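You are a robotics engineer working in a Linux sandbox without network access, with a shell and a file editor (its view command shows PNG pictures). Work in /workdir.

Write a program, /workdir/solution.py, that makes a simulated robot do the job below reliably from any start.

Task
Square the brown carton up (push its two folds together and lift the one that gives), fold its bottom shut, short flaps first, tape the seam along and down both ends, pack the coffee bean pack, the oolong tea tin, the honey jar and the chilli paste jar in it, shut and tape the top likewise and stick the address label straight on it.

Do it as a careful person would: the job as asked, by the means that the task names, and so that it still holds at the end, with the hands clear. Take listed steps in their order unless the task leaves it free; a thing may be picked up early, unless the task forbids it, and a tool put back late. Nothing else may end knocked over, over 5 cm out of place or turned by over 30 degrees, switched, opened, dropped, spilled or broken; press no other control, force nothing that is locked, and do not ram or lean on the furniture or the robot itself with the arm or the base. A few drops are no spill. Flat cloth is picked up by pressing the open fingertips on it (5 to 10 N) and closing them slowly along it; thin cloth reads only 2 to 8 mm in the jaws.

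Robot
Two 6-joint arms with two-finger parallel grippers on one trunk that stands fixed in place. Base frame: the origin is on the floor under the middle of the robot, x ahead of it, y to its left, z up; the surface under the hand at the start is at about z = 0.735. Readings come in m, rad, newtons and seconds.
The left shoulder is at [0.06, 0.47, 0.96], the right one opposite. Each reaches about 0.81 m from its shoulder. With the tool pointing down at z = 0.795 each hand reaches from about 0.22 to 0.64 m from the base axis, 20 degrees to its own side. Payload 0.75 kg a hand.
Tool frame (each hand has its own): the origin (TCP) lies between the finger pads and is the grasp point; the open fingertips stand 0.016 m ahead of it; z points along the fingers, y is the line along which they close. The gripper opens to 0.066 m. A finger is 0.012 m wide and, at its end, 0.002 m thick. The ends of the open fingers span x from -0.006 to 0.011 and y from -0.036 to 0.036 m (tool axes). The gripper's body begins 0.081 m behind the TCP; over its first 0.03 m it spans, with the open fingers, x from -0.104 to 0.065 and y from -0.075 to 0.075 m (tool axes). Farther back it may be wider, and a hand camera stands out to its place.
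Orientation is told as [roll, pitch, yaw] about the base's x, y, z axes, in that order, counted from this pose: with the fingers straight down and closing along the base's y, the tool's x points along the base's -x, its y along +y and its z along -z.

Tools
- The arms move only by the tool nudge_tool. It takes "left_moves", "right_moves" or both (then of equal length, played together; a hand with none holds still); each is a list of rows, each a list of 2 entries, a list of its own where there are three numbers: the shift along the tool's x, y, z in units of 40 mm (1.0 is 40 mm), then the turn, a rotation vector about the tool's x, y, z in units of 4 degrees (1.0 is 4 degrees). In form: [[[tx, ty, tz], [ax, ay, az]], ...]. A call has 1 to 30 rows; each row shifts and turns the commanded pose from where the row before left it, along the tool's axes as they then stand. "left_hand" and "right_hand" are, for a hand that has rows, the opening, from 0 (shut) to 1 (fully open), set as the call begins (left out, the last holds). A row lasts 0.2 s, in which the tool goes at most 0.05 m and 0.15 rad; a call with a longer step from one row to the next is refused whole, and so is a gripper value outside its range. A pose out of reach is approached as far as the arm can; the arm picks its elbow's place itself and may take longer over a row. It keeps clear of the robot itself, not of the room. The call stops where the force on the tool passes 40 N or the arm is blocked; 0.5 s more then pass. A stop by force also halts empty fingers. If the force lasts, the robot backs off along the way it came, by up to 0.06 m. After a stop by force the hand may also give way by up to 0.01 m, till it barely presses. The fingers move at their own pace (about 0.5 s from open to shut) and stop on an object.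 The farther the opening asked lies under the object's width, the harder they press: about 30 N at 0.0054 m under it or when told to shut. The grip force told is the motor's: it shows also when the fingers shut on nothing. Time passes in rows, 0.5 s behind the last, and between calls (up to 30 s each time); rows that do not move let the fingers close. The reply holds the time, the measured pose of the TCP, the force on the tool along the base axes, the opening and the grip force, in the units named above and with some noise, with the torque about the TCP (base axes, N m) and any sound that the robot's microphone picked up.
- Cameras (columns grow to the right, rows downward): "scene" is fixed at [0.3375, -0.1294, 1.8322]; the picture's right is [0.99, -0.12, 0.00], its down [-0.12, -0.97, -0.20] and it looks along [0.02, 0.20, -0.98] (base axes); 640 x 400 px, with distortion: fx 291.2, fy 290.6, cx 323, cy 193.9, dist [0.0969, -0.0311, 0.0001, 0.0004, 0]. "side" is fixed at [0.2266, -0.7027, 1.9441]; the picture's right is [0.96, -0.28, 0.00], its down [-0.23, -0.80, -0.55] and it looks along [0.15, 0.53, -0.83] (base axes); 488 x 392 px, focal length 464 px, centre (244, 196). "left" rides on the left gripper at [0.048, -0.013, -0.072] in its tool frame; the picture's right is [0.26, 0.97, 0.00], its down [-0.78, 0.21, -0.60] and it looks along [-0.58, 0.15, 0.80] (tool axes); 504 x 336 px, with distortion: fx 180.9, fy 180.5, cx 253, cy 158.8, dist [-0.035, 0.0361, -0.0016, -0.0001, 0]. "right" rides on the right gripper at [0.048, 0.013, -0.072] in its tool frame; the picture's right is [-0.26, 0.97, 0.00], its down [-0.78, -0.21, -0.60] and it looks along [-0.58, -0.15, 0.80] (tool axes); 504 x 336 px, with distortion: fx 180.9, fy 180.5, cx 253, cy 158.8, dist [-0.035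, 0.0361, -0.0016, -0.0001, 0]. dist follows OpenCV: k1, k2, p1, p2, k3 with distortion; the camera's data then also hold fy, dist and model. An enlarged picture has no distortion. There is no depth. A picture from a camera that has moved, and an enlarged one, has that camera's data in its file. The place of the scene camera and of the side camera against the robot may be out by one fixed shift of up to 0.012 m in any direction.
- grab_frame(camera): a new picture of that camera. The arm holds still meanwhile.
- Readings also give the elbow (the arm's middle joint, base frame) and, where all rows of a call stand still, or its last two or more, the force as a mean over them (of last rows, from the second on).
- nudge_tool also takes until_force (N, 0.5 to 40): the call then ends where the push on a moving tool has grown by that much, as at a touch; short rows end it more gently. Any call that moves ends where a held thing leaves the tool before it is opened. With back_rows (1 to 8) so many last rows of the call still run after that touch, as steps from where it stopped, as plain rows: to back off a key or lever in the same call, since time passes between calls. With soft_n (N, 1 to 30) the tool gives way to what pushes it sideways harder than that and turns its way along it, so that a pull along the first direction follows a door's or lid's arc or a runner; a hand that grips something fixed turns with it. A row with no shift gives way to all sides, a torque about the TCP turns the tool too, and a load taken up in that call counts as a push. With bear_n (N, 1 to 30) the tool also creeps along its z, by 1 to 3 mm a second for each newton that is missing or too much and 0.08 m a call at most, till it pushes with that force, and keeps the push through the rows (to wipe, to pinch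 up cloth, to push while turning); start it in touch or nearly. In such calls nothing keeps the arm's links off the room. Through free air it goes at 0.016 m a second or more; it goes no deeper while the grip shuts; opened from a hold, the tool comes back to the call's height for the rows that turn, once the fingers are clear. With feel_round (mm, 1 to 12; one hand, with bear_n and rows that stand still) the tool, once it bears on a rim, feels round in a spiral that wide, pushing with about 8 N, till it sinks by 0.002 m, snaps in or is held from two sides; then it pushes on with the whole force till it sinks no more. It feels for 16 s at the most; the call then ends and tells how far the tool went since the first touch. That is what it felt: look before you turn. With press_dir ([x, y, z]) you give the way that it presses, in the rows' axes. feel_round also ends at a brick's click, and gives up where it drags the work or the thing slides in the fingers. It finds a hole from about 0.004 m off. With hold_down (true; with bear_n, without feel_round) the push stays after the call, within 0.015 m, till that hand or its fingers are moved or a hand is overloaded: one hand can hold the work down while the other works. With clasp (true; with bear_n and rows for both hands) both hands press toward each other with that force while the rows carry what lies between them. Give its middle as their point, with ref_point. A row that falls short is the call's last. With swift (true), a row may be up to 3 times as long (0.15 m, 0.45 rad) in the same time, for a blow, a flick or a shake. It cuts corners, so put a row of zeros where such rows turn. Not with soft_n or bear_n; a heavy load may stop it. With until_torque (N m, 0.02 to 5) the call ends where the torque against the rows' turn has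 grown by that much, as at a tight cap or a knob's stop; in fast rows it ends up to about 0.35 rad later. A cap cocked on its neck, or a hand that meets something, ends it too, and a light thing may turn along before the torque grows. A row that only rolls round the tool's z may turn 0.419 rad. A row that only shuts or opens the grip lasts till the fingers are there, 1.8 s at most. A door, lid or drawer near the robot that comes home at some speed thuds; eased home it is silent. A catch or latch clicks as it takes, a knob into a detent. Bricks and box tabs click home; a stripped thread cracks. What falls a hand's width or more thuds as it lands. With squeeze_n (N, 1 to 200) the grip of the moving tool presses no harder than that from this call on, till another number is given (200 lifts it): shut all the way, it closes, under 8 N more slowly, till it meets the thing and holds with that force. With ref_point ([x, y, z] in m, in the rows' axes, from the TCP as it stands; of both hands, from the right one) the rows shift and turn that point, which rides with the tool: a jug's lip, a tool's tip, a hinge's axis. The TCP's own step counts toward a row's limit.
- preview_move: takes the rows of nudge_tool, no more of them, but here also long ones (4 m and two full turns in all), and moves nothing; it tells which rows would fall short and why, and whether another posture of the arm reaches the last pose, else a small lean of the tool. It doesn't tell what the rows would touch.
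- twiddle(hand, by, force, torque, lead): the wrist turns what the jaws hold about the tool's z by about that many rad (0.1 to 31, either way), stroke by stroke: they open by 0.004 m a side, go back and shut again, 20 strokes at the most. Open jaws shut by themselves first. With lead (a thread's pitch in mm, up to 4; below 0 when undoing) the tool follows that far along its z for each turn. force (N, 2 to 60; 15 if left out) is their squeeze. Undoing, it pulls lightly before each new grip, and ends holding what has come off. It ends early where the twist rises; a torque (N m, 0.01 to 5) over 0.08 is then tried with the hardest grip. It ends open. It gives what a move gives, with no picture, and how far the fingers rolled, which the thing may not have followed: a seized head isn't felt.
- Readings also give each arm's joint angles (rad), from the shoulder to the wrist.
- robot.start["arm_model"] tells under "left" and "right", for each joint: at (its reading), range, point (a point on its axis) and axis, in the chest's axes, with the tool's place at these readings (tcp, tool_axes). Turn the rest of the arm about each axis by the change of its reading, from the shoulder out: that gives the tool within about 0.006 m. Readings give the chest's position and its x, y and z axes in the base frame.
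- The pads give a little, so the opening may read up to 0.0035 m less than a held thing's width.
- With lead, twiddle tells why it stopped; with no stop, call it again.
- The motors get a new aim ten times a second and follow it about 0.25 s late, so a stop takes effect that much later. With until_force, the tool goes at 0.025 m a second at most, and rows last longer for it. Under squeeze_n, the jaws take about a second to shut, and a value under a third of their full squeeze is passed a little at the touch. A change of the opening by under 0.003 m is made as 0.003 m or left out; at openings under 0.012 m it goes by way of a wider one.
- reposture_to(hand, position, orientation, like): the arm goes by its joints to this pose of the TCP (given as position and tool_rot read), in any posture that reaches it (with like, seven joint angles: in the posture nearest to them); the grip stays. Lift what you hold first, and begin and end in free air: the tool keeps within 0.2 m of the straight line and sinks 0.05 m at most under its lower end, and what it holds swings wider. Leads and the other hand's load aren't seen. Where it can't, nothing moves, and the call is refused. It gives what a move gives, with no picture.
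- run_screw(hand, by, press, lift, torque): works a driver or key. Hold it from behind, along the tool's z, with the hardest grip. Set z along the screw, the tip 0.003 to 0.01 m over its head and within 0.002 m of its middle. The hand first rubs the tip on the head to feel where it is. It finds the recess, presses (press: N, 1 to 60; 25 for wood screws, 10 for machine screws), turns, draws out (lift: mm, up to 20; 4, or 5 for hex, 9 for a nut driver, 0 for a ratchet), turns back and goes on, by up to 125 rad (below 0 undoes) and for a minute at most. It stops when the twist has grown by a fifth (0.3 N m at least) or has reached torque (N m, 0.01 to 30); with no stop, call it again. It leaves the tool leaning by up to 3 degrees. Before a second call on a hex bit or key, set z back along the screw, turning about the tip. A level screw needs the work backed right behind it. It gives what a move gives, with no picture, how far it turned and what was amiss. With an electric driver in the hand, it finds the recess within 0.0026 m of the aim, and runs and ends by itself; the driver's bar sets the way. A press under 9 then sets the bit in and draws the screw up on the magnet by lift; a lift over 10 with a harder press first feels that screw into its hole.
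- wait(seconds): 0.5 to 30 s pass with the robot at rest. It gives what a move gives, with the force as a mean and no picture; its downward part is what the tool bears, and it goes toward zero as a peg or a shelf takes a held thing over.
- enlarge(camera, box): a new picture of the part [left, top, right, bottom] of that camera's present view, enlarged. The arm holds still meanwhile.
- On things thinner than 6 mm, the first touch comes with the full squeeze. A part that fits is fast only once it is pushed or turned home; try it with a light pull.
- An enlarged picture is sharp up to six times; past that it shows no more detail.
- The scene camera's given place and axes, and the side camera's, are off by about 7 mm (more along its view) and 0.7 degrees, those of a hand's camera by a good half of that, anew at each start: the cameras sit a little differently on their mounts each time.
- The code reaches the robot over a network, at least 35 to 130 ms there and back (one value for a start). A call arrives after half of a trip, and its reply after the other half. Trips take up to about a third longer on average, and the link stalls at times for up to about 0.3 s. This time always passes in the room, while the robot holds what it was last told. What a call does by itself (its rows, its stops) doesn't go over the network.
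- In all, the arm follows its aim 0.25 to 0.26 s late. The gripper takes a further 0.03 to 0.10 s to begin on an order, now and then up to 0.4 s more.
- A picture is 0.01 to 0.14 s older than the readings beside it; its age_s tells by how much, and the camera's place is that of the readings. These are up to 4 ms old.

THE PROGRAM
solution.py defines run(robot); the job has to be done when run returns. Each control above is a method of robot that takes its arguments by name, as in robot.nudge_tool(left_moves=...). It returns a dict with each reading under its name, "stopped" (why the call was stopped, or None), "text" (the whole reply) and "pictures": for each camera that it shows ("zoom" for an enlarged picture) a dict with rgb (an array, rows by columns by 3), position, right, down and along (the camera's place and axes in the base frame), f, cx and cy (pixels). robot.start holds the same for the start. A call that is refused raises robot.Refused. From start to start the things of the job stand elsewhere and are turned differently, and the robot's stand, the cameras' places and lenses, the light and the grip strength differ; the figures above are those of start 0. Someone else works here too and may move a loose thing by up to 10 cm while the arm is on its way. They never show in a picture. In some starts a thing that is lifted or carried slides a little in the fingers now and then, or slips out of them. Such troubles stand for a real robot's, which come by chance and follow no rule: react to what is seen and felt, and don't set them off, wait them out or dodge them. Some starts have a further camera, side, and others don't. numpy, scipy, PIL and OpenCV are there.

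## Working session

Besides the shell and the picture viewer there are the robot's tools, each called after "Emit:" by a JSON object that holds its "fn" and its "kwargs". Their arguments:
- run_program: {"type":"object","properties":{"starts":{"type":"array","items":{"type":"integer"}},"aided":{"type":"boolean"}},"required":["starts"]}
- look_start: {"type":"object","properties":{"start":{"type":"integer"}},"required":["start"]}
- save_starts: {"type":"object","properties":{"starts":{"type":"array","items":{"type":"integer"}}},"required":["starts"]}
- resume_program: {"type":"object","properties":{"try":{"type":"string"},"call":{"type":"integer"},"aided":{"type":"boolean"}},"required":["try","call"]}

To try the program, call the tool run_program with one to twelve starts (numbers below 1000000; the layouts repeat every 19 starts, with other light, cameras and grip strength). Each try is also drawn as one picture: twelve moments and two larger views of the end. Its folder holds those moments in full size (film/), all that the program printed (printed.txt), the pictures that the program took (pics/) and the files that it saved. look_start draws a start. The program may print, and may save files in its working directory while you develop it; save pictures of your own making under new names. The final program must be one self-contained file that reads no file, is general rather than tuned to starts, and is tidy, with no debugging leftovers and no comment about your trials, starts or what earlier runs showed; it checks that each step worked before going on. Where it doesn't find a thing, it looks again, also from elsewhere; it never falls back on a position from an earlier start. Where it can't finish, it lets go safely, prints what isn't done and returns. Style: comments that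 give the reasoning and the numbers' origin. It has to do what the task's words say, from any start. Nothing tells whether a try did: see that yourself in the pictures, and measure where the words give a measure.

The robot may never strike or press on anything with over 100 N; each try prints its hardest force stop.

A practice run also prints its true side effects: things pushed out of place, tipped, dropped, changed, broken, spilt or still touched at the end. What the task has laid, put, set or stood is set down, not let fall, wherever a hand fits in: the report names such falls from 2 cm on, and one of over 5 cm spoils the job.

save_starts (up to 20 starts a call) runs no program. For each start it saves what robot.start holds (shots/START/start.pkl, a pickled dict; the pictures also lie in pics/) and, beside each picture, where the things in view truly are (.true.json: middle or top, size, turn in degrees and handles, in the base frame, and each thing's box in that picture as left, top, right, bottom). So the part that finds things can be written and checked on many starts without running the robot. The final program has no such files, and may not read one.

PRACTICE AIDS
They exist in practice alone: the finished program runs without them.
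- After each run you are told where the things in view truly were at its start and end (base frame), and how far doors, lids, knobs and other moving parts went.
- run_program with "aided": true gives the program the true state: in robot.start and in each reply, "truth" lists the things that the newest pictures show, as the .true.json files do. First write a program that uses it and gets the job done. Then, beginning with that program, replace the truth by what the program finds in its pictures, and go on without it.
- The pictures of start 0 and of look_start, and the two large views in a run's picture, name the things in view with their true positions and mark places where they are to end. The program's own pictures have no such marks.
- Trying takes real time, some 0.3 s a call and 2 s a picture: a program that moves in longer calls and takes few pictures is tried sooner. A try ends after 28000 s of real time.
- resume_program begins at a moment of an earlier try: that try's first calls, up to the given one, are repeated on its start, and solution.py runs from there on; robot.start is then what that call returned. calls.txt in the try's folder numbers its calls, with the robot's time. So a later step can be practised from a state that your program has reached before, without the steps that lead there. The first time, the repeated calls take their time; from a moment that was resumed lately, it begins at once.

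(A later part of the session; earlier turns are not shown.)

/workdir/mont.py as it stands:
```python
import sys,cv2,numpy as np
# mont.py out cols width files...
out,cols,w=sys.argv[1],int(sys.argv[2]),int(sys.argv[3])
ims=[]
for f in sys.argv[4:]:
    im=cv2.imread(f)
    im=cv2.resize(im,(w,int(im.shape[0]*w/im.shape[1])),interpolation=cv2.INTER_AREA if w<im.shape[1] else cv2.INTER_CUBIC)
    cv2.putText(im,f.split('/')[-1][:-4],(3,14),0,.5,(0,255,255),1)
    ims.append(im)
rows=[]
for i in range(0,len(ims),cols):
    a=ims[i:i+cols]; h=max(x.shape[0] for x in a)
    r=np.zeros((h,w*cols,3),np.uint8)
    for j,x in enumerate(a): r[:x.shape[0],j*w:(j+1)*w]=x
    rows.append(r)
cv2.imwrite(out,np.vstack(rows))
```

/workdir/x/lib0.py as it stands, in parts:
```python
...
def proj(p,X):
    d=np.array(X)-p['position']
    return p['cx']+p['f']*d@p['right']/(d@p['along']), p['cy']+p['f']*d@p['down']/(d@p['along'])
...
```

```bash
cd /workdir; cat > x/dev.py <<'E'
import numpy as np, pickle, time, cv2, os, json
from scipy.spatial.transform import Rotation as Rot
np.set_printoptions(precision=4,suppress=True,linewidth=170)
A=lambda *a: np.array(a,float)
X,Y,Z=np.eye(3)
D=np.pi/180
R0=np.diag([-1.,1,-1])
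def rpy2R(a): return Rot.from_euler('xyz',a).as_matrix()@R0
def R2rpy(R): return Rot.from_matrix(R@R0).as_euler('xyz')
def rv(v): return Rot.from_rotvec(v).as_matrix()
def logR(R): return Rot.from_matrix(R).as_rotvec()
def unit(v): v=np.array(v,float); return v/np.linalg.norm(v)
def Rx(a): c,s=np.cos(a),np.sin(a); return np.array([[1,0,0],[0,c,-s],[0,s,c]])
def Ry(a): c,s=np.cos(a),np.sin(a); return np.array([[c,0,s],[0,1,0],[-s,0,c]])
def Rz(a): c,s=np.cos(a),np.sin(a); return np.array([[c,-s,0],[s,c,0],[0,0,1]])
def frame(z,y):
    z=unit(z); y=np.array(y,float); y=unit(y-z*(y@z)); return np.c_[np.cross(y,z),y,z]
def framex(z,x):
    z=unit(z); x=np.array(x,float); x=unit(x-z*(x@z)); return np.c_[x,np.cross(z,x),z]
def proj(p,P):
    d=np.array(P)-p['position']
    x,y=d@p['right']/(d@p['along']), d@p['down']/(d@p['along'])
    if p.get('dist') is not None:
        k1,k2,p1,p2,k3=p['dist']; r=x*x+y*y; g=1+k1*r+k2*r*r+k3*r**3
        x,y=x*g+2*p1*x*y+p2*(r+2*x*x), y*g+p1*(r+2*y*y)+2*p2*x*y
    return np.stack([p['cx']+p['f']*x, p['cy']+p.get('fy',p['f'])*y],-1)
def ray(p,uv):
    K=np.array([[p['f'],0,p['cx']],[0,p.get('fy',p['f']),p['cy']],[0,0,1]])
    xy=cv2.undistortPoints(np.array(uv,float).reshape(-1,1,2),K,np.array(p['dist'],float) if p.get('dist') is not None else None).reshape(-1,2)
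    d=xy[:,:1]*p['right']+xy[:,1:]*p['down']+p['along']
    return d.reshape(np.shape(uv)[:-1]+(3,))
def onz(p,uv,z):
    d=ray(p,uv); return p['position']+d*((z-p['position'][2])/d[...,2:3])
def loadpic(f):
    p={k:(np.array(v) if isinstance(v,list) else v) for k,v in json.load(open(f[:-4]+'.json')).items()}
    p['rgb']=cv2.imread(f)[:,:,::-1].copy(); return p
SG={'left':-1,'right':1}
SH={'left':A(.06,.47,.96),'right':A(.06,-.47,.96)}
L1,L2,L3,OFF=np.hypot(.3,.06),.3,.2,np.arctan2(.06,.3)
F=np.array([[0,0,1.],[0,1,0],[-1,0,0]])
LO=A(-3.054,-1.815,.035,-3.054,-1.8326,-3.054);HI=A(3.054,1.2217,3.1067,3.054,2.199,3.054)
def q6(q): return np.delete(np.array(q,float),2)
def q7(q): return [float(v) for v in np.insert(q,2,0.)]
def fk(h,q,full=False):
    s=SG[h]; B=Rz(s*q[0])
    e=SH[h]+B@A(np.sin(q[1]+OFF),0,np.cos(q[1]+OFF))*L1
    Rf=B@Ry(q[1]+q[2]-np.pi/2); w=e+Rf[:,0]*L2
    R=Rf@Rx(s*q[3])@Ry(q[4])@Rx(s*q[5])@F
    return (w+R[:,2]*L3,R,e,w) if full else (w+R[:,2]*L3,R)
def ik(h,p,R):
    s=SG[h]; w=p-R[:,2]*L3-SH[h]; r=np.hypot(w[0],w[1]); d=np.linalg.norm(w)
    if d>L1+L2-1e-4 or d<.05: return []
    a=np.arctan2(w[1],w[0]); b=np.arctan2(r,w[2])-np.arccos((L1**2+d*d-L2**2)/(2*L1*d))
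    c=np.pi-np.arccos((L1**2+L2**2-d*d)/(2*L1*L2))
    q1,q2=b-OFF,c+OFF
    M=(Rz(a)@Ry(q1+q2-np.pi/2)).T@R@F.T
    out=[]
    for k in (1,-1):
        q4=k*np.arccos(np.clip(M[0,0],-1,1)); q3=np.arctan2(k*M[1,0],-k*M[2,0]); q5=np.arctan2(k*M[0,1],k*M[0,2])
        out.append(A(s*a,q1,q2,s*q3,q4,s*q5))
    return out
def margin(q): return min((q-LO).min(),(HI-q).min())
def interp(p0,Ra,p1,Rb,t): return p0+(p1-p0)*t, Ra@rv(logR(Ra.T@Rb)*t)
class Bot:
    def __init__(s,robot):
        s.r=robot; s.log=open('log.txt','a'); s.last=robot.start; s.cmd={}; s.n=0; s.truth={}
        if 'left_position' not in robot.start: s.last=robot.wait(seconds=.5)
        s.take(s.last)
        for h in SG: s.cmd[h]=s.pose(h)
    def P(s,*a): print(*a,file=s.log,flush=True)
    def take(s,r):
        if 'left_position' in r: s.last=r
        if r.get('truth'): s.truth={t['name'].replace('brown carton ',''):t for t in r['truth']}
        return r
    def pose(s,h): return A(*s.last[h+'_position']),rpy2R(s.last[h+'_tool_rot'])
    def q(s,h): return q6(s.last[h+'_joint angles'])
    def f(s,h): return A(*s.last[h+'_ft_force'])
    def path(s,left=None,right=None,v=.025,w=.12,grip={},n=None,**kw):
        """each: list of (p,R) waypoints, equal length"""
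        W={h:([x] if isinstance(x,tuple) else x) for h,x in (('left',left),('right',right)) if x is not None}
        seq={h:[s.cmd[h]] for h in W}
        for i in range(len(next(iter(W.values())))):
            m=n or max(1,*[int(np.ceil(max(np.linalg.norm(W[h][i][0]-seq[h][-1][0])/v,np.linalg.norm(logR(seq[h][-1][1].T@W[h][i][1]))/w))) for h in W])
            for h in W:
                a=seq[h][-1]; seq[h]+=[interp(*a,*W[h][i],(k+1)/m) for k in range(m)]
        N=len(next(iter(seq.values())))-1
        for k0 in range(0,N,30):
            args=dict(kw)
            for h in W:
                S=seq[h][k0:k0+31]
                args[h+'_moves']=[[(a[1].T@(b[0]-a[0])/.04).tolist(),(logR(a[1].T@b[1])/D/4).tolist()] for a,b in zip(S,S[1:])]
                if h in grip: args[h+'_hand']=grip[h]
                s.cmd[h]=S[-1]
            r=s.take(s.r.nudge_tool(**args))
            extra=[l for l in r['text'].split('\n') if not l.startswith(('time','left_','right_','chest','left joints','right joints'))]
            for h in W:
                p,R=s.pose(h)
                s.P(f"t={r['time']} {h} cmd {s.cmd[h][0]} err {np.round((p-s.cmd[h][0])*1000,1)} rot {np.round(logR(R@s.cmd[h][1].T)/D,1)} F {s.f(h)} w {r[h+'_width']} {r[h+'_finger_force']} q {np.round(s.q(h),2)}")
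            if extra: s.P('   !!',extra)
            if r['stopped']:
                for h in W: s.cmd[h]=s.pose(h)
                break
        return r
    def go(s,h,p=None,R=None,g=None,d=None,**kw):
        p=s.cmd[h][0] if p is None else np.array(p,float); R=s.cmd[h][1] if R is None else R
        if d is not None: p=p+d
        return s.path(**{h:(p,R)},grip={} if g is None else {h:g},**kw)
    def grip(s,h,g,n=2,**kw): return s.go(h,g=g,n=n,**kw)
    def rep(s,h,p,R,k=None):
        qs=[q for q in ik(h,np.array(p,float),R) if margin(q)>0]
        q=min(qs,key=lambda q:np.abs(q-s.q(h)).sum()) if k is None else ik(h,np.array(p,float),R)[k]
        r=s.take(s.r.reposture_to(hand=h,position=[float(x) for x in p],orientation=R2rpy(R).tolist(),like=q7(q)))
        s.cmd[h]=(np.array(p,float),R); s.P('rep',h,p,s.pose(h)[0],s.q(h),r['stopped']); return r
    def pic(s,cam,name=None):
        p=s.take(s.r.grab_frame(camera=cam))['pictures'][cam]; s.save(p,name); return p
    def save(s,p,name):
        if name:
            cv2.imwrite(name+'.png',p['rgb'][:,:,::-1]); json.dump({k:(v.tolist() if hasattr(v,'tolist') else v) for k,v in p.items() if k!='rgb'},open(name+'.json','w'))
    def zoom(s,cam,P,half,name=None,p=None):
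        p=p or s.r.start.get('pictures',{}).get(cam) if cam in('scene','side') else None
        if p is None: p=s.cams.get(cam) if hasattr(s,'cams') and cam in s.cams else s.pic(cam)
        if cam in('scene','side'): s.cams={**getattr(s,'cams',{}),cam:p}
        u,v=proj(p,P); H,W=p['rgb'].shape[:2]; r=half*p['f']/((P-p['position'])@p['along']); rw=r*W/H
        z=s.take(s.r.enlarge(camera=cam,box=[int(max(0,u-rw)),int(max(0,v-r)),int(min(W,u+rw)),int(min(H,v+r))]))['pictures']['zoom']; s.save(z,name); return z
    def T(s,*names):
        for n,t in s.truth.items():
            if any(k in n for k in names):
                s.P('   T',n,t.get('centre',t.get('top')),*( [t['now']] if 'now' in t else [t.get('yaw'),t.get('tilt'),t.get('foot_top_z'),t.get('handles','')]))
    def angles(s):
        s.P('   ANG',{''.join(w[0] for w in n.split()):t['now'] for n,t in sorted(s.truth.items()) if 'now' in t},[ (t['centre'],t['yaw'],t['tilt']) for n,t in s.truth.items() if n=='brown carton'])
def camlook(h,C,target,up):
    """tool pose that puts hand camera at C looking at target; picture up toward up"""
    sg=SG[h]; Mc=np.c_[unit([-.26*sg,.97,0]),unit([-.78,-.21*sg,-.6]),unit([-.58,-.15*sg,.8])]
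    u,_,vt=np.linalg.svd(Mc);Mc=u@vt
    al=unit(np.array(target)-C); dn=-np.array(up,float); dn=unit(dn-al*(dn@al)); R=np.c_[np.cross(dn,al),dn,al]@Mc.T
    return C-R@A(.048,.013*sg,-.072),R
E
cd x; python3 -c "
from dev import *
for s in (0,5):
  d=pickle.load(open(f'../shots/{s}/start.pkl','rb'))
  for h in SG:
    m=d['arm_model'][h];q=q6(m['at']);p,R=fk(h,q);print(p-A(*m['tcp'])-[0,0,.96],np.abs(R-np.array(m['tool_axes']).T).max(),ik(h,p,R)[0]-q)
"
cat > ../solution.py <<'E'
import sys; sys.path.insert(0,'/workdir/x')
from dev import *
def run(robot):
    b=Bot(robot); h='right'
    G=A(.46,-.195,.765)
    i=0
    # wrist views of the gun from several sides
    for p,R,tg in [(A(.50,-.20,.88),Ry(25*D)@R0,A(.51,-.2,.76)),
                (A(.40,-.20,.88),Ry(25*D)@R0,A(.42,-.2,.76)),
                (A(.45,-.30,.86),Rz(90*D)@Ry(-10*D)@R0,A(.51,-.2,.76)),
                (A(.36,-.30,.86),Rz(90*D)@Ry(-10*D)@R0,A(.38,-.2,.76)),
                (A(.36,-.30,.90),R0,None),
                (A(.50,-.15,.86),Rz(-60*D)@R0,A(.51,-.2,.76)),
                (A(.40,-.10,.83),Rz(-75*D)@R0,A(.40,-.2,.76)),
                (A(.30,-.36,.90),R0,None),
                (A(.28,-.36,.82),Ry(-20*D)@R0,A(.36,-.356,.80)),
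                ]:
        b.go(h,p,R)
        if tg is not None:
            b.zoom(h,tg,.08,f'w{i}'); i+=1
    b.go(h,A(.35,-.4,1.0),R0)
    b.zoom('side',G,.1,f'w{i}')
E
```

```text
[ 0.0004 -0.0001 -0.0003] 0.0008884227117935582 [-0. -0. -0.  0.  0. -0.]
[ 0.0001  0.0004 -0.0005] 0.0009269266157038816 [ 0.  0. -0. -0.  0.  0.]
[ 0.0004 -0.0001 -0.0003] 0.0008413249531012967 [ 0. -0. -0. -0.  0.  0.]
[ 0.0001  0.0003 -0.0006] 0.0009202061405850638 [ 0. -0.  0. -0.  0. -0.]
```

Emit:
{"fn": "run_program", "kwargs": {"starts": [7]}}

```text
start 7: the program ran to its end; ended at 24 s after 25 calls; force stops 0; side effects: none; picture: runs/004_start7/film.png
truly, at the start (base frame, m): brown carton middle [0.361, 0.13, 0.737], turned -91.0 degrees; coffee bean pack middle [0.369, 0.528, 0.779], turned -28.0 degrees; brown carton inside top [0.316, 0.131, 0.813], turned -91.0 degrees; oolong tea tin middle [0.449, 0.486, 0.776], turned -28.0 degrees; honey jar middle [0.327, 0.449, 0.771], turned -28.0 degrees; chilli paste jar middle [0.406, 0.406, 0.765], turned -28.0 degrees; address label middle [0.394, -0.356, 0.81], turned -90.0 degrees; label feeder middle [0.42, -0.356, 0.772], turned -90.0 degrees; red tape gun middle [0.419, -0.195, 0.764], turned 4.0 degrees; flat produce tray middle [0.388, 0.467, 0.742], turned -28.0 degrees; brown carton left bottom flap middle [0.276, 0.166, 0.743], turned to 0.0 degrees (shut 90.0, open 0.0); brown carton left wall middle [0.361, 0.165, 0.743], turned to 2.0 degrees (shut 90.0, open 0.0); brown carton front bottom flap middle [0.272, 0.131, 0.737], turned to 0.0 degrees (shut 90.0, open 0.0)
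truly, at the end (base frame, m): brown carton middle [0.361, 0.13, 0.737], turned -91.0 degrees; coffee bean pack middle [0.369, 0.528, 0.779], turned -28.0 degrees; brown carton inside top [0.316, 0.131, 0.813], turned -91.0 degrees; oolong tea tin middle [0.449, 0.486, 0.776], turned -28.0 degrees; honey jar middle [0.327, 0.449, 0.771], turned -28.0 degrees; chilli paste jar middle [0.406, 0.406, 0.765], turned -28.0 degrees; address label middle [0.394, -0.356, 0.81], turned -90.0 degrees; label feeder middle [0.42, -0.356, 0.772], turned -90.0 degrees; red tape gun middle [0.419, -0.195, 0.764], turned 4.0 degrees; flat produce tray middle [0.388, 0.467, 0.742], turned -28.0 degrees; brown carton left bottom flap middle [0.276, 0.166, 0.743], turned to 0.0 degrees (shut 90.0, open 0.0); brown carton left wall middle [0.361, 0.165, 0.743], turned to 2.0 degrees (shut 90.0, open 0.0); brown carton right wall middle [0.357, -0.056, 0.739], turned to 2.0 degrees (shut 90.0, open 0.0); brown carton front bottom flap middle [0.272, 0.131, 0.737], turned to 0.0 degrees (shut 90.0, open 0.0); brown carton right top flap middle [0.441, -0.057, 0.739], turned to -0.0 degrees (shut 90.0, open 0.0)
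truly, parts that move: brown carton left bottom flap turns from 90 (shut) to 0 (open) degrees: 0 at the start, 0 to 0 on the way, 0 at the end; brown carton left wall turns from 90 (shut) to 0 (open) degrees: 2 at the start, 2 to 2 on the way, 2 at the end; brown carton front bottom flap turns from 90 (shut) to 0 (open) degrees: 0 at the start, 0 to 0 on the way, 0 at the end; brown carton back top flap turns from 90 (shut) to 0 (open) degrees: 0 at the start, 0 to 0 on the way, 0 at the end; brown carton right wall turns from 90 (shut) to 0 (open) degrees: 2 at the start, 2 to 2 on the way, 2 at the end; brown carton back wall turns from 90 (shut) to 0 (open) degrees: 178 at the start, 178 to 178 on the way, 178 at the end; brown carton back bottom flap turns from 90 (shut) to 0 (open) degrees: 0 at the start, 0 to 0 on the way, 0 at the end; brown carton front top flap turns from 90 (shut) to 0 (open) degrees: 0 at the start, 0 to 0 on the way, 0 at the end
```

```bash
cd /workdir; d=$(ls -d runs/* | tail -1); cut -c1-200 $d/log.txt; python3 mont.py v/m.png 3 504 $d/w*.png
```

```text
t=3.4 right cmd [ 0.5  -0.2   0.88] err [-0.2 -3.7 -1.1] rot [-0.6  0.1  0.3] F [-7.3 -3.6  0.5] w 0.0659 0.1 q [0.47 1.04 0.52 0.2  1.97 0.51]
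t=4.9 right cmd [ 0.4  -0.2   0.88] err [ -1.2  -4.6 -14.6] rot [-1.6  1.5  0.4] F [ 4.9  3.1 -1.2] w 0.0659 0.1 q [0.56 0.66 1.31 0.22 1.58 0.52]
t=8.4 right cmd [ 0.45 -0.3   0.86] err [-0.8 -1.  -9.1] rot [-0.9  1.2  0.2] F [ 4.4  1.6 -0.9] w 0.0659 0.0 q [ 0.34  0.39  1.78  0.19  0.96 -1.35]
t=9.8 right cmd [ 0.36 -0.3   0.86] err [ 2.4 -1.4 -5.3] rot [-0.9  0.7  0.2] F [ 3.1  1.6 -0.6] w 0.0659 0.1 q [ 0.42  0.16  2.12  0.21  0.82 -1.29]
t=13.3 right cmd [ 0.36 -0.3   0.9 ] err [-1.1 -3.2 -6.3] rot [-0.5  0.7  0.4] F [-0.4 -0.8 -1.2] w 0.0659 0.1 q [ 0.51  0.11  2.02 -0.    1.03  0.5 ]
t=15.7 right cmd [ 0.5  -0.15  0.86] err [ 1.1 -3.1  2.9] rot [-0.2 -0.3  0.4] F [-4.9 -3.4 -0.1] w 0.0659 0.2 q [ 0.62  0.77  1.04 -0.    1.33  1.66]
t=17.4 right cmd [ 0.4  -0.1   0.83] err [ -0.4  -5.8 -16. ] rot [-2.1  1.2  0.3] F [ 1.9  3.9 -1.4] w 0.0659 0.0 q [ 0.82  0.7   1.34 -0.01  1.14  2.13]
t=20.5 right cmd [ 0.3  -0.36  0.9 ] err [ 1.5  1.8 -2.8] rot [-0.3  0.1  0. ] F [ 3.2 -0.1 -0.6] w 0.0659 0.0 q [ 0.44 -0.13  2.3  -0.    0.98  0.44]
t=21.8 right cmd [ 0.28 -0.36  0.82] err [4.3 0.5 6.2] rot [ 0.4 -1.  -1.1] F [-0.7 -0.2  0.7] w 0.0659 0.1 q [ 0.63 -0.11  2.68 -0.67  0.34  1.26]
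t=24.2 right cmd [ 0.35 -0.4   1.  ] err [-2.1  0.1  1.1] rot [-0.2 -0.6  0.2] F [-2.3 -0.1 -1.8] w 0.0659 0.1 q [ 0.24 -0.19  1.98 -0.01  1.34  0.24]
```

View /workdir/v/m.png

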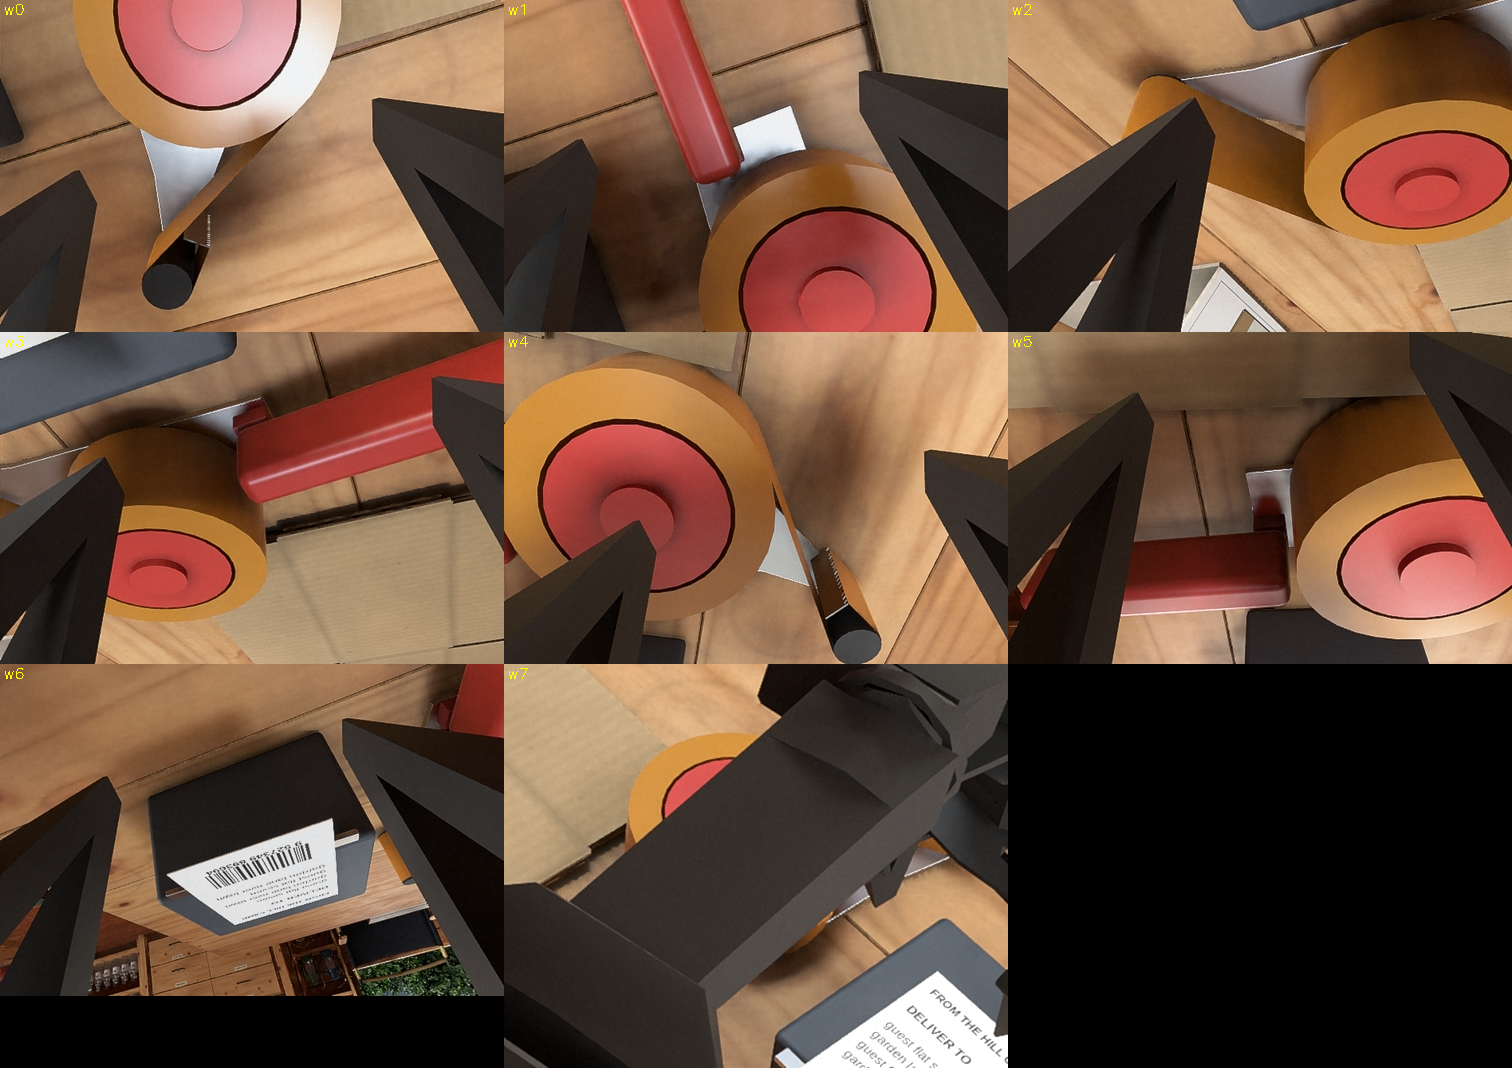

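```bash
cd /workdir; cat > x/rect.py <<'E'
from dev import *
def rect(p,x0,x1,y0,y1,z,res):
    xs=np.arange(x1,x0,-res);ys=np.arange(y1,y0,-res)
    G=np.stack([*np.meshgrid(xs,ys,indexing='ij'),np.full((len(xs),len(ys)),z)],-1)
    uv=proj(p,G).astype(np.float32)
    return cv2.remap(p['rgb'],uv[...,0],uv[...,1],cv2.INTER_CUBIC)
def grid(im,x0,x1,y0,y1,res,step):
    im=im.copy();o=im.copy()
    for x in np.arange(np.ceil(x0/step)*step,x1,step):
        r=int(round((x1-x)/res));cv2.line(o,(0,r),(im.shape[1],r),(0,255,255),1);cv2.putText(im,'%.2f'%x,(0,r-2),0,.4,(255,255,255));cv2.putText(o,'%.2f'%x,(0,r-2),0,.4,(255,255,255))
    for y in np.arange(np.ceil(y0/step)*step,y1,step):
        c=int(round((y1-y)/res));cv2.line(o,(c,0),(c,im.shape[0]),(0,255,255),1);cv2.putText(im,'%.2f'%y,(c+2,10),0,.35,(255,255,255));cv2.putText(o,'%.2f'%y,(c+2,10),0,.35,(255,255,255))
    return cv2.addWeighted(im,.7,o,.3,0)
E
cd x; python3 -c "
from rect import *
p=loadpic('../runs/002_start7/pics/005_zoom.png')
a=(.25,.60,-.27,-.11)
o=[grid(rect(p,*a,z,.0004),*a,.0004,.02) for z in (.789,.737)]
p=loadpic('../runs/002_start7/pics/006_zoom.png')
a=(.47,.60,-.26,-.17)
o2=grid(rect(p,*a,.789,.00015),*a,.00015,.01)
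H=o[0].shape[0];o2=np.pad(o2,((0,H-o2.shape[0]),(0,0),(0,0)))
cv2.imwrite('../v/m.png',np.hstack(o+[o2])[:,:,::-1])
"
```

```text
(no output)
```

View /workdir/v/m.png

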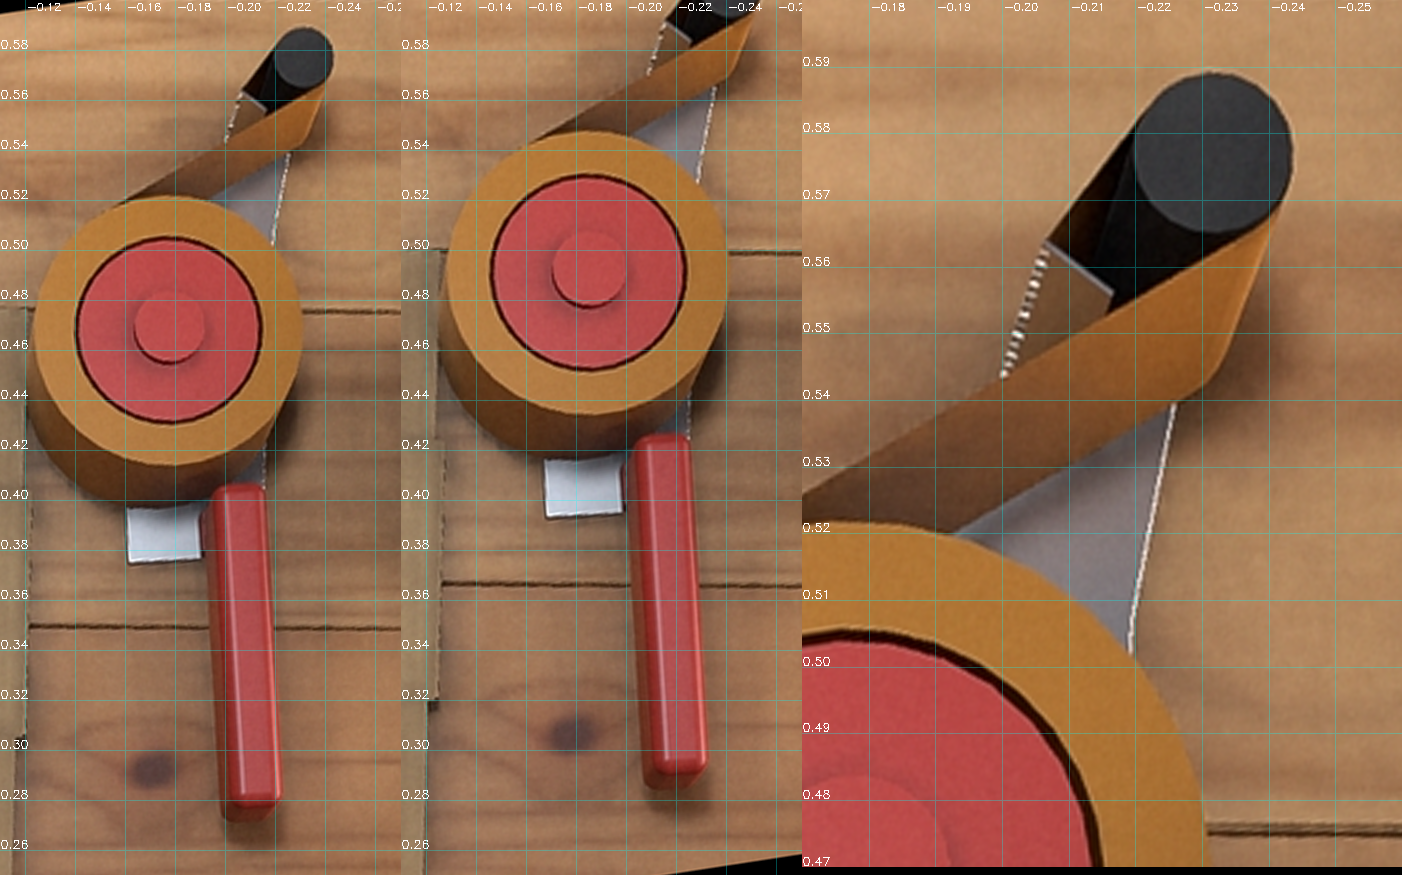

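```bash
cd /workdir
cat > solution.py <<'E'
import sys; sys.path.insert(0,'/workdir/x')
from dev import *
def run(robot):
    b=Bot(robot); h='right'
    C=robot.start['pictures']['scene']['position']
    P=A(.45,-.1,.95); al=unit(P-C)
    z=unit(np.cross(al,-X));z*=np.sign(z[1])
    R=framex(z,al)
    b.go(h,A(.45,-.2,1.1),R); b.go(h,P,R); b.zoom('scene',P-z*.09,.13,'g0'); pickle.dump(b.pose(h),open('g0.pkl','wb'))
    b.grip(h,0,n=4); b.zoom('scene',P-z*.09,.13,'g1'); pickle.dump(b.pose(h),open('g1.pkl','wb'))
    b.go(h,P,R@Rz(np.pi/2)); b.zoom('scene',P-z*.09,.13,'g2'); pickle.dump(b.pose(h),open('g2.pkl','wb'))
    b.go(h,P,R@Rz(np.pi/2));b.zoom('side',P-z*.09,.13,'g3')
E
```

```text
(no output)
```

Emit:
{"fn": "run_program", "kwargs": {"starts": [7], "aided": true}}

```text
start 7: the program ran to its end; ended at 13 s after 9 calls; force stops 0; side effects: none; picture: runs/005_start7/film.png
truly, at the start (base frame, m): brown carton middle [0.361, 0.13, 0.737], turned -91.0 degrees; coffee bean pack middle [0.369, 0.528, 0.779], turned -28.0 degrees; brown carton inside top [0.316, 0.131, 0.813], turned -91.0 degrees; oolong tea tin middle [0.449, 0.486, 0.776], turned -28.0 degrees; honey jar middle [0.327, 0.449, 0.771], turned -28.0 degrees; chilli paste jar middle [0.406, 0.406, 0.765], turned -28.0 degrees; address label middle [0.394, -0.356, 0.81], turned -90.0 degrees; label feeder middle [0.42, -0.356, 0.772], turned -90.0 degrees; red tape gun middle [0.419, -0.195, 0.764], turned 4.0 degrees; flat produce tray middle [0.388, 0.467, 0.742], turned -28.0 degrees; brown carton left bottom flap middle [0.276, 0.166, 0.743], turned to 0.0 degrees (shut 90.0, open 0.0); brown carton left wall middle [0.361, 0.165, 0.743], turned to 2.0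 degrees (shut 90.0, open 0.0); brown carton front bottom flap middle [0.272, 0.131, 0.737], turned to 0.0 degrees (shut 90.0, open 0.0)
truly, at the end (base frame, m): brown carton middle [0.361, 0.13, 0.737], turned -91.0 degrees; coffee bean pack middle [0.369, 0.528, 0.779], turned -28.0 degrees; brown carton inside top [0.316, 0.131, 0.813], turned -91.0 degrees; oolong tea tin middle [0.449, 0.486, 0.776], turned -28.0 degrees; honey jar middle [0.327, 0.449, 0.771], turned -28.0 degrees; chilli paste jar middle [0.406, 0.406, 0.765], turned -28.0 degrees; address label middle [0.394, -0.356, 0.81], turned -90.0 degrees; red tape gun middle [0.419, -0.195, 0.764], turned 4.0 degrees; brown carton right top flap middle [0.441, -0.057, 0.739], turned to -0.0 degrees (shut 90.0, open 0.0); brown carton back top flap middle [0.446, -0.022, 0.746], turned to 0.0 degrees (shut 90.0, open 0.0); brown carton right wall middle [0.357, -0.056, 0.739], turned to 2.0 degrees (shut 90.0, open 0.0); brown carton back wall middle [0.357, -0.02, 0.746], turned to 178.0 degrees (shut 90.0, open 0.0); brown carton back bottom flap middle [0.268, -0.018, 0.746], turned to 0.0 degrees (shut 90.0, open 0.0); label feeder middle [0.42, -0.356, 0.772], turned -90.0 degrees; brown carton front top flap middle [0.449, 0.128, 0.737], turned to 0.0 degrees (shut 90.0, open 0.0); brown carton left top flap middle [0.446, 0.163, 0.743], turned to 0.0 degrees (shut 90.0, open 0.0)
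truly, parts that move: brown carton left bottom flap turns from 90 (shut) to 0 (open) degrees: 0 at the start, 0 to 0 on the way, 0 at the end; brown carton left wall turns from 90 (shut) to 0 (open) degrees: 2 at the start, 2 to 2 on the way, 2 at the end; brown carton front bottom flap turns from 90 (shut) to 0 (open) degrees: 0 at the start, 0 to 0 on the way, 0 at the end; brown carton back top flap turns from 90 (shut) to 0 (open) degrees: 0 at the start, 0 to 0 on the way, 0 at the end; brown carton right wall turns from 90 (shut) to 0 (open) degrees: 2 at the start, 2 to 2 on the way, 2 at the end; brown carton back wall turns from 90 (shut) to 0 (open) degrees: 178 at the start, 178 to 178 on the way, 178 at the end; brown carton back bottom flap turns from 90 (shut) to 0 (open) degrees: 0 at the start, 0 to 0 on the way, 0 at the end; brown carton front top flap turns from 90 (shut) to 0 (open) degrees: 0 at the start, 0 to 0 on the way, 0 at the end
```

```bash
cd /workdir/x; d=$(ls -d ../runs/* | tail -1); python3 -c "
from rect import *
o=[]
for i,ax in ((0,1),(1,1),(2,0)):
    p=loadpic('$d/g%d.png'%i);P,R=pickle.load(open('$d/g%d.pkl'%i,'rb'))
    q=dict(p); M=np.c_[R[:,2],R[:,ax],np.cross(R[:,2],R[:,ax])]
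    q['position']=M.T@(p['position']-P)
    for k in ('right','down','along'): q[k]=M.T@p[k]
    a=(-.25,.05,-.12,.12)
    im=rect(q,*a,0,.0005);im=(255*(im/255.)**.6).astype(np.uint8)
    o.append(grid(im,*a,.0005,.02))
cv2.imwrite('../v/m.png',np.hstack(o)[:,:,::-1])
o=[]
for s in (7,9,11):
    p=pickle.load(open(f'../shots/{s}/start.pkl','rb'))['pictures']['scene']
    a=(0.,1.1,-.7,.8);o.append(grid(rect(p,*a,.735,.003),*a,.003,.1))
cv2.imwrite('../v/m2.png',np.hstack(o)[:,:,::-1])
"
```

```text
(no output)
```

View /workdir/v/m.png

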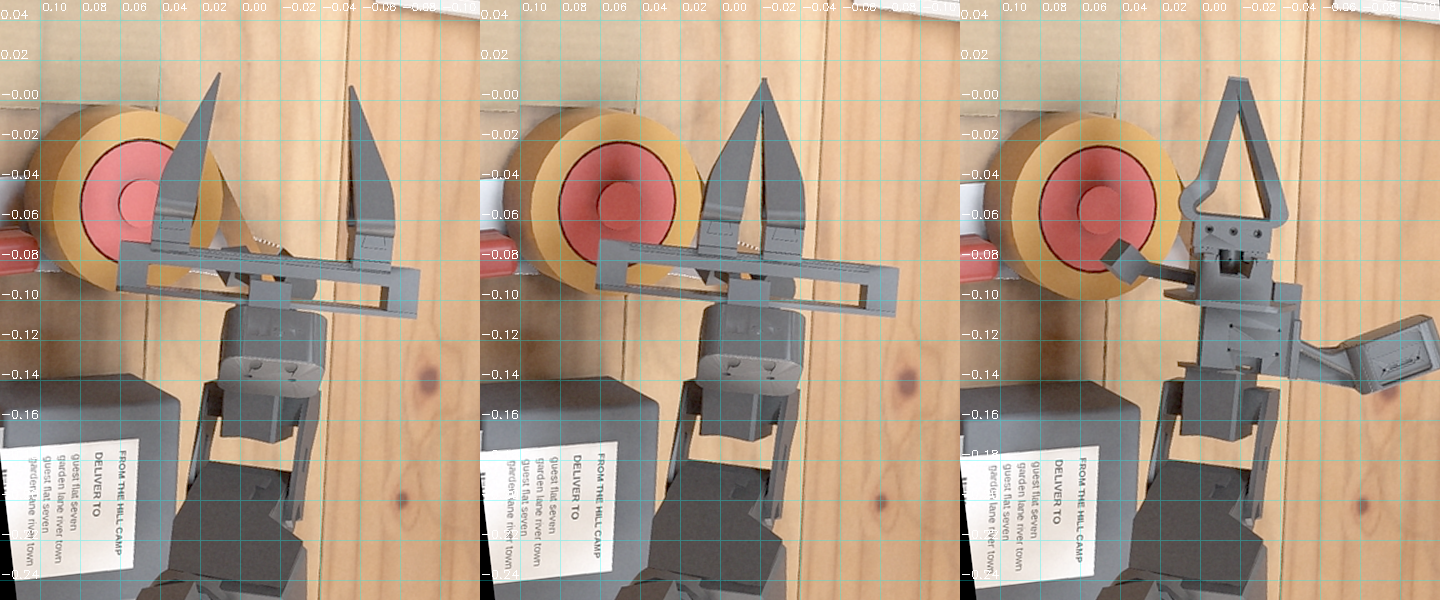

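View /workdir/v/m2.png

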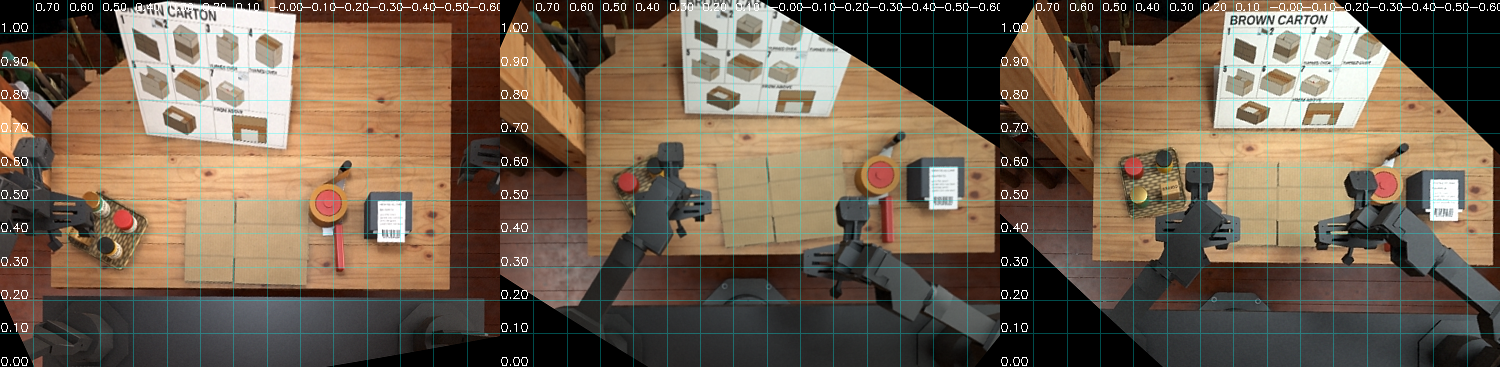

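```bash
cd /workdir
cat > solution.py <<'E'
import sys; sys.path.insert(0,'/workdir/x')
from dev import *
def run(robot):
    b=Bot(robot); rng=np.random.default_rng(1)
    park={'left':(A(.22,.66,1.15),Rz(.8)@R0),'right':(A(.22,-.66,1.15),Rz(-.8)@R0)}
    b.path(**{h:(A(*b.cmd[h][0][:2],1.15),R0) for h in SG},v=.04)
    b.path(**park,v=.04)
    out={'scene':[],'hand':[],'truth':robot.start.get('truth')}
    for x in (.38,.66):
        for y in (-.35,0,.35): out['scene'].append(b.zoom('scene',A(x,y,.735),.19))
    for h in SG:
        s=SG[h]; n=0
        b.go(h,A(.35,-s*.3,1.05),R0,v=.04)
        while n<24:
            p=A(rng.uniform(.3,.5),-s*rng.uniform(-.05,.4),rng.uniform(.89,1.02))
            R=Rz(s*rng.uniform(-1,1.9))@rv(A(*rng.uniform(-.5,.5,2),0))@R0
            R=rv(A(s*rng.uniform(0,.6),0,0))@R
            ok=True;q=b.q(h)
            for t in np.linspace(0,1,12):
                qs=ik(h,*interp(*b.cmd[h],p,R,t))
                if not qs: ok=False;break
                q2=min(qs,key=lambda a:np.abs(a-q).sum())
                if margin(q2)<.1 or np.abs(q2-q).max()>.5 or abs(q2[4])<.25: ok=False;break
                q=q2
            if not ok or (R@A(-.58,0,.8))[2]>-.6: continue
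            q0=b.q(h); b.go(h,p,R,v=.04,w=.145); n+=1
            out['hand'].append((h,b.q(h),b.pose(h),q0,b.pic(h),b.last['text'],b.cmd[h]))
        b.go(h,A(.35,-s*.35,1.1),R0,v=.04); b.go(h,*park[h],v=.04)
    pickle.dump(out,open('cal.pkl','wb'))
E
```

```text
(no output)
```

Emit:
{"fn": "run_program", "kwargs": {"starts": [7,0,16], "aided": true}}

```text
start 7: the program ran to its end; ended at 134 s after 110 calls; force stops 0; side effects: none; picture: runs/006_start7/film.png
truly, at the start (base frame, m): brown carton middle [0.361, 0.13, 0.737], turned -91.0 degrees; coffee bean pack middle [0.369, 0.528, 0.779], turned -28.0 degrees; brown carton inside top [0.316, 0.131, 0.813], turned -91.0 degrees; oolong tea tin middle [0.449, 0.486, 0.776], turned -28.0 degrees; honey jar middle [0.327, 0.449, 0.771], turned -28.0 degrees; chilli paste jar middle [0.406, 0.406, 0.765], turned -28.0 degrees; address label middle [0.394, -0.356, 0.81], turned -90.0 degrees; label feeder middle [0.42, -0.356, 0.772], turned -90.0 degrees; red tape gun middle [0.419, -0.195, 0.764], turned 4.0 degrees; flat produce tray middle [0.388, 0.467, 0.742], turned -28.0 degrees; brown carton left bottom flap middle [0.276, 0.166, 0.743], turned to 0.0 degrees (shut 90.0, open 0.0); brown carton left wall middle [0.361, 0.165, 0.743], turned to 2.0 degrees (shut 90.0, open 0.0); brown carton front bottom flap middle [0.272, 0.131, 0.737], turned to 0.0 degrees (shut 90.0, open 0.0)
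truly, at the end (base frame, m): brown carton middle [0.361, 0.13, 0.737], turned -91.0 degrees; coffee bean pack middle [0.369, 0.528, 0.779], turned -28.0 degrees; brown carton inside top [0.316, 0.131, 0.813], turned -91.0 degrees; oolong tea tin middle [0.449, 0.486, 0.776], turned -28.0 degrees; honey jar middle [0.327, 0.449, 0.771], turned -28.0 degrees; chilli paste jar middle [0.406, 0.406, 0.765], turned -28.0 degrees; address label middle [0.394, -0.356, 0.81], turned -90.0 degrees
truly, parts that move: brown carton left bottom flap turns from 90 (shut) to 0 (open) degrees: 0 at the start, 0 to 0 on the way, 0 at the end; brown carton left wall turns from 90 (shut) to 0 (open) degrees: 2 at the start, 2 to 2 on the way, 2 at the end; brown carton front bottom flap turns from 90 (shut) to 0 (open) degrees: 0 at the start, 0 to 0 on the way, 0 at the end; brown carton left top flap turns from 90 (shut) to 0 (open) degrees: 0 at the start, 0 to 0 on the way, 0 at the end; brown carton front top flap turns from 90 (shut) to 0 (open) degrees: 0 at the start, 0 to 0 on the way, 0 at the end; brown carton back wall turns from 90 (shut) to 0 (open) degrees: 178 at the start, 178 to 178 on the way, 178 at the end; brown carton back bottom flap turns from 90 (shut) to 0 (open) degrees: 0 at the start, 0 to 0 on the way, 0 at the end; brown carton back top flap turns from 90 (shut) to 0 (open) degrees: 0 at the start, 0 to 0 on the way, 0 at the end

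start 0: the program ran to its end; ended at 135 s after 110 calls; force stops 0; side effects: none; picture: runs/006_start0/film.png
truly, at the start (base frame, m): brown carton middle [0.418, 0.085, 0.737], turned -91.0 degrees; coffee bean pack middle [0.379, 0.392, 0.779], turned 102.0 degrees; brown carton inside top [0.373, 0.085, 0.813], turned -91.0 degrees; oolong tea tin middle [0.36, 0.48, 0.776], turned 102.0 degrees; honey jar middle [0.467, 0.41, 0.771], turned 102.0 degrees; chilli paste jar middle [0.448, 0.498, 0.765], turned 102.0 degrees; address label middle [0.444, -0.406, 0.81], turned -90.0 degrees; flat produce tray middle [0.413, 0.445, 0.742], turned 102.0 degrees; brown carton back bottom flap middle [0.327, -0.064, 0.746], turned to 0.0 degrees (shut 90.0, open 0.0); brown carton front bottom flap middle [0.329, 0.086, 0.737], turned to 0.0 degrees (shut 90.0, open 0.0); brown carton back wall middle [0.416, -0.065, 0.746], turned to 178.0 degrees (shut 90.0, open 0.0); brown carton left bottom flap middle [0.334, 0.121, 0.743], turned to 0.0 degrees (shut 90.0, open 0.0); brown carton left wall middle [0.419, 0.12, 0.743], turned to 2.0 degrees (shut 90.0, open 0.0); brown carton back top flap middle [0.504, -0.067, 0.746], turned to 0.0 degrees (shut 90.0, open 0.0); brown carton front top flap middle [0.507, 0.083, 0.737], turned to 0.0 degrees (shut 90.0, open 0.0); brown carton left top flap middle [0.504, 0.118, 0.743], turned to 0.0 degrees (shut 90.0, open 0.0)
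truly, at the end (base frame, m): brown carton middle [0.418, 0.085, 0.737], turned -91.0 degrees; coffee bean pack middle [0.379, 0.392, 0.779], turned 102.0 degrees; brown carton inside top [0.373, 0.085, 0.813], turned -91.0 degrees; oolong tea tin middle [0.36, 0.48, 0.776], turned 102.0 degrees; honey jar middle [0.467, 0.41, 0.771], turned 102.0 degrees; chilli paste jar middle [0.448, 0.498, 0.765], turned 102.0 degrees; address label middle [0.444, -0.406, 0.81], turned -90.0 degrees
truly, parts that move: brown carton back bottom flap turns from 90 (shut) to 0 (open) degrees: 0 at the start, 0 to 0 on the way, 0 at the end; brown carton front bottom flap turns from 90 (shut) to 0 (open) degrees: 0 at the start, 0 to 0 on the way, 0 at the end; brown carton back wall turns from 90 (shut) to 0 (open) degrees: 178 at the start, 178 to 178 on the way, 178 at the end; brown carton left bottom flap turns from 90 (shut) to 0 (open) degrees: 0 at the start, 0 to 0 on the way, 0 at the end; brown carton left wall turns from 90 (shut) to 0 (open) degrees: 2 at the start, 2 to 2 on the way, 2 at the end; brown carton back top flap turns from 90 (shut) to 0 (open) degrees: 0 at the start, 0 to 0 on the way, 0 at the end; brown carton front top flap turns from 90 (shut) to 0 (open) degrees: 0 at the start, 0 to 0 on the way, 0 at the end; brown carton left top flap turns from 90 (shut) to 0 (open) degrees: 0 at the start, 0 to 0 on the way, 0 at the end

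start 16: the program ran to its end; ended at 144 s after 110 calls; force stops 0; side effects: none; picture: runs/006_start16/film.png
truly, at the start (base frame, m): brown carton middle [0.42, 0.117, 0.737], turned -93.0 degrees; coffee bean pack middle [0.439, 0.409, 0.779], turned 16.0 degrees; brown carton inside top [0.375, 0.12, 0.813], turned -93.0 degrees; oolong tea tin middle [0.526, 0.434, 0.776], turned 16.0 degrees; honey jar middle [0.464, 0.322, 0.771], turned 16.0 degrees; chilli paste jar middle [0.551, 0.347, 0.765], turned 16.0 degrees; address label middle [0.444, -0.356, 0.81], turned -90.0 degrees; brown carton back bottom flap middle [0.323, -0.027, 0.746], turned to 0.0 degrees (shut 90.0, open 0.0); brown carton left bottom flap middle [0.337, 0.157, 0.743], turned to 0.0 degrees (shut 90.0, open 0.0); brown carton back wall middle [0.412, -0.032, 0.746], turned to 178.0 degrees (shut 90.0, open 0.0); brown carton left wall middle [0.422, 0.153, 0.743], turned to 2.0 degrees (shut 90.0, open 0.0); brown carton front bottom flap middle [0.331, 0.122, 0.737], turned to 0.0 degrees (shut 90.0, open 0.0); flat produce tray middle [0.495, 0.378, 0.742], turned 16.0 degrees; brown carton left top flap middle [0.506, 0.148, 0.743], turned to 0.0 degrees (shut 90.0, open 0.0); brown carton back top flap middle [0.5, -0.037, 0.746], turned to 0.0 degrees (shut 90.0, open 0.0); brown carton front top flap middle [0.508, 0.113, 0.737], turned to 0.0 degrees (shut 90.0, open 0.0)
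truly, at the end (base frame, m): brown carton middle [0.42, 0.117, 0.737], turned -93.0 degrees; coffee bean pack middle [0.439, 0.409, 0.779], turned 16.0 degrees; brown carton inside top [0.375, 0.12, 0.813], turned -93.0 degrees; oolong tea tin middle [0.526, 0.434, 0.776], turned 16.0 degrees; honey jar middle [0.464, 0.322, 0.771], turned 16.0 degrees; chilli paste jar middle [0.551, 0.347, 0.765], turned 16.0 degrees; address label middle [0.444, -0.355, 0.81], turned -90.0 degrees
truly, parts that move: brown carton back bottom flap turns from 90 (shut) to 0 (open) degrees: 0 at the start, 0 to 0 on the way, 0 at the end; brown carton left bottom flap turns from 90 (shut) to 0 (open) degrees: 0 at the start, 0 to 0 on the way, 0 at the end; brown carton back wall turns from 90 (shut) to 0 (open) degrees: 178 at the start, 178 to 178 on the way, 178 at the end; brown carton left wall turns from 90 (shut) to 0 (open) degrees: 2 at the start, 2 to 2 on the way, 2 at the end; brown carton front bottom flap turns from 90 (shut) to 0 (open) degrees: 0 at the start, 0 to 0 on the way, 0 at the end; brown carton left top flap turns from 90 (shut) to 0 (open) degrees: 0 at the start, 0 to 0 on the way, 0 at the end; brown carton back top flap turns from 90 (shut) to 0 (open) degrees: 0 at the start, 0 to 0 on the way, 0 at the end; brown carton front top flap turns from 90 (shut) to 0 (open) degrees: 0 at the start, 0 to 0 on the way, 0 at the end
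```

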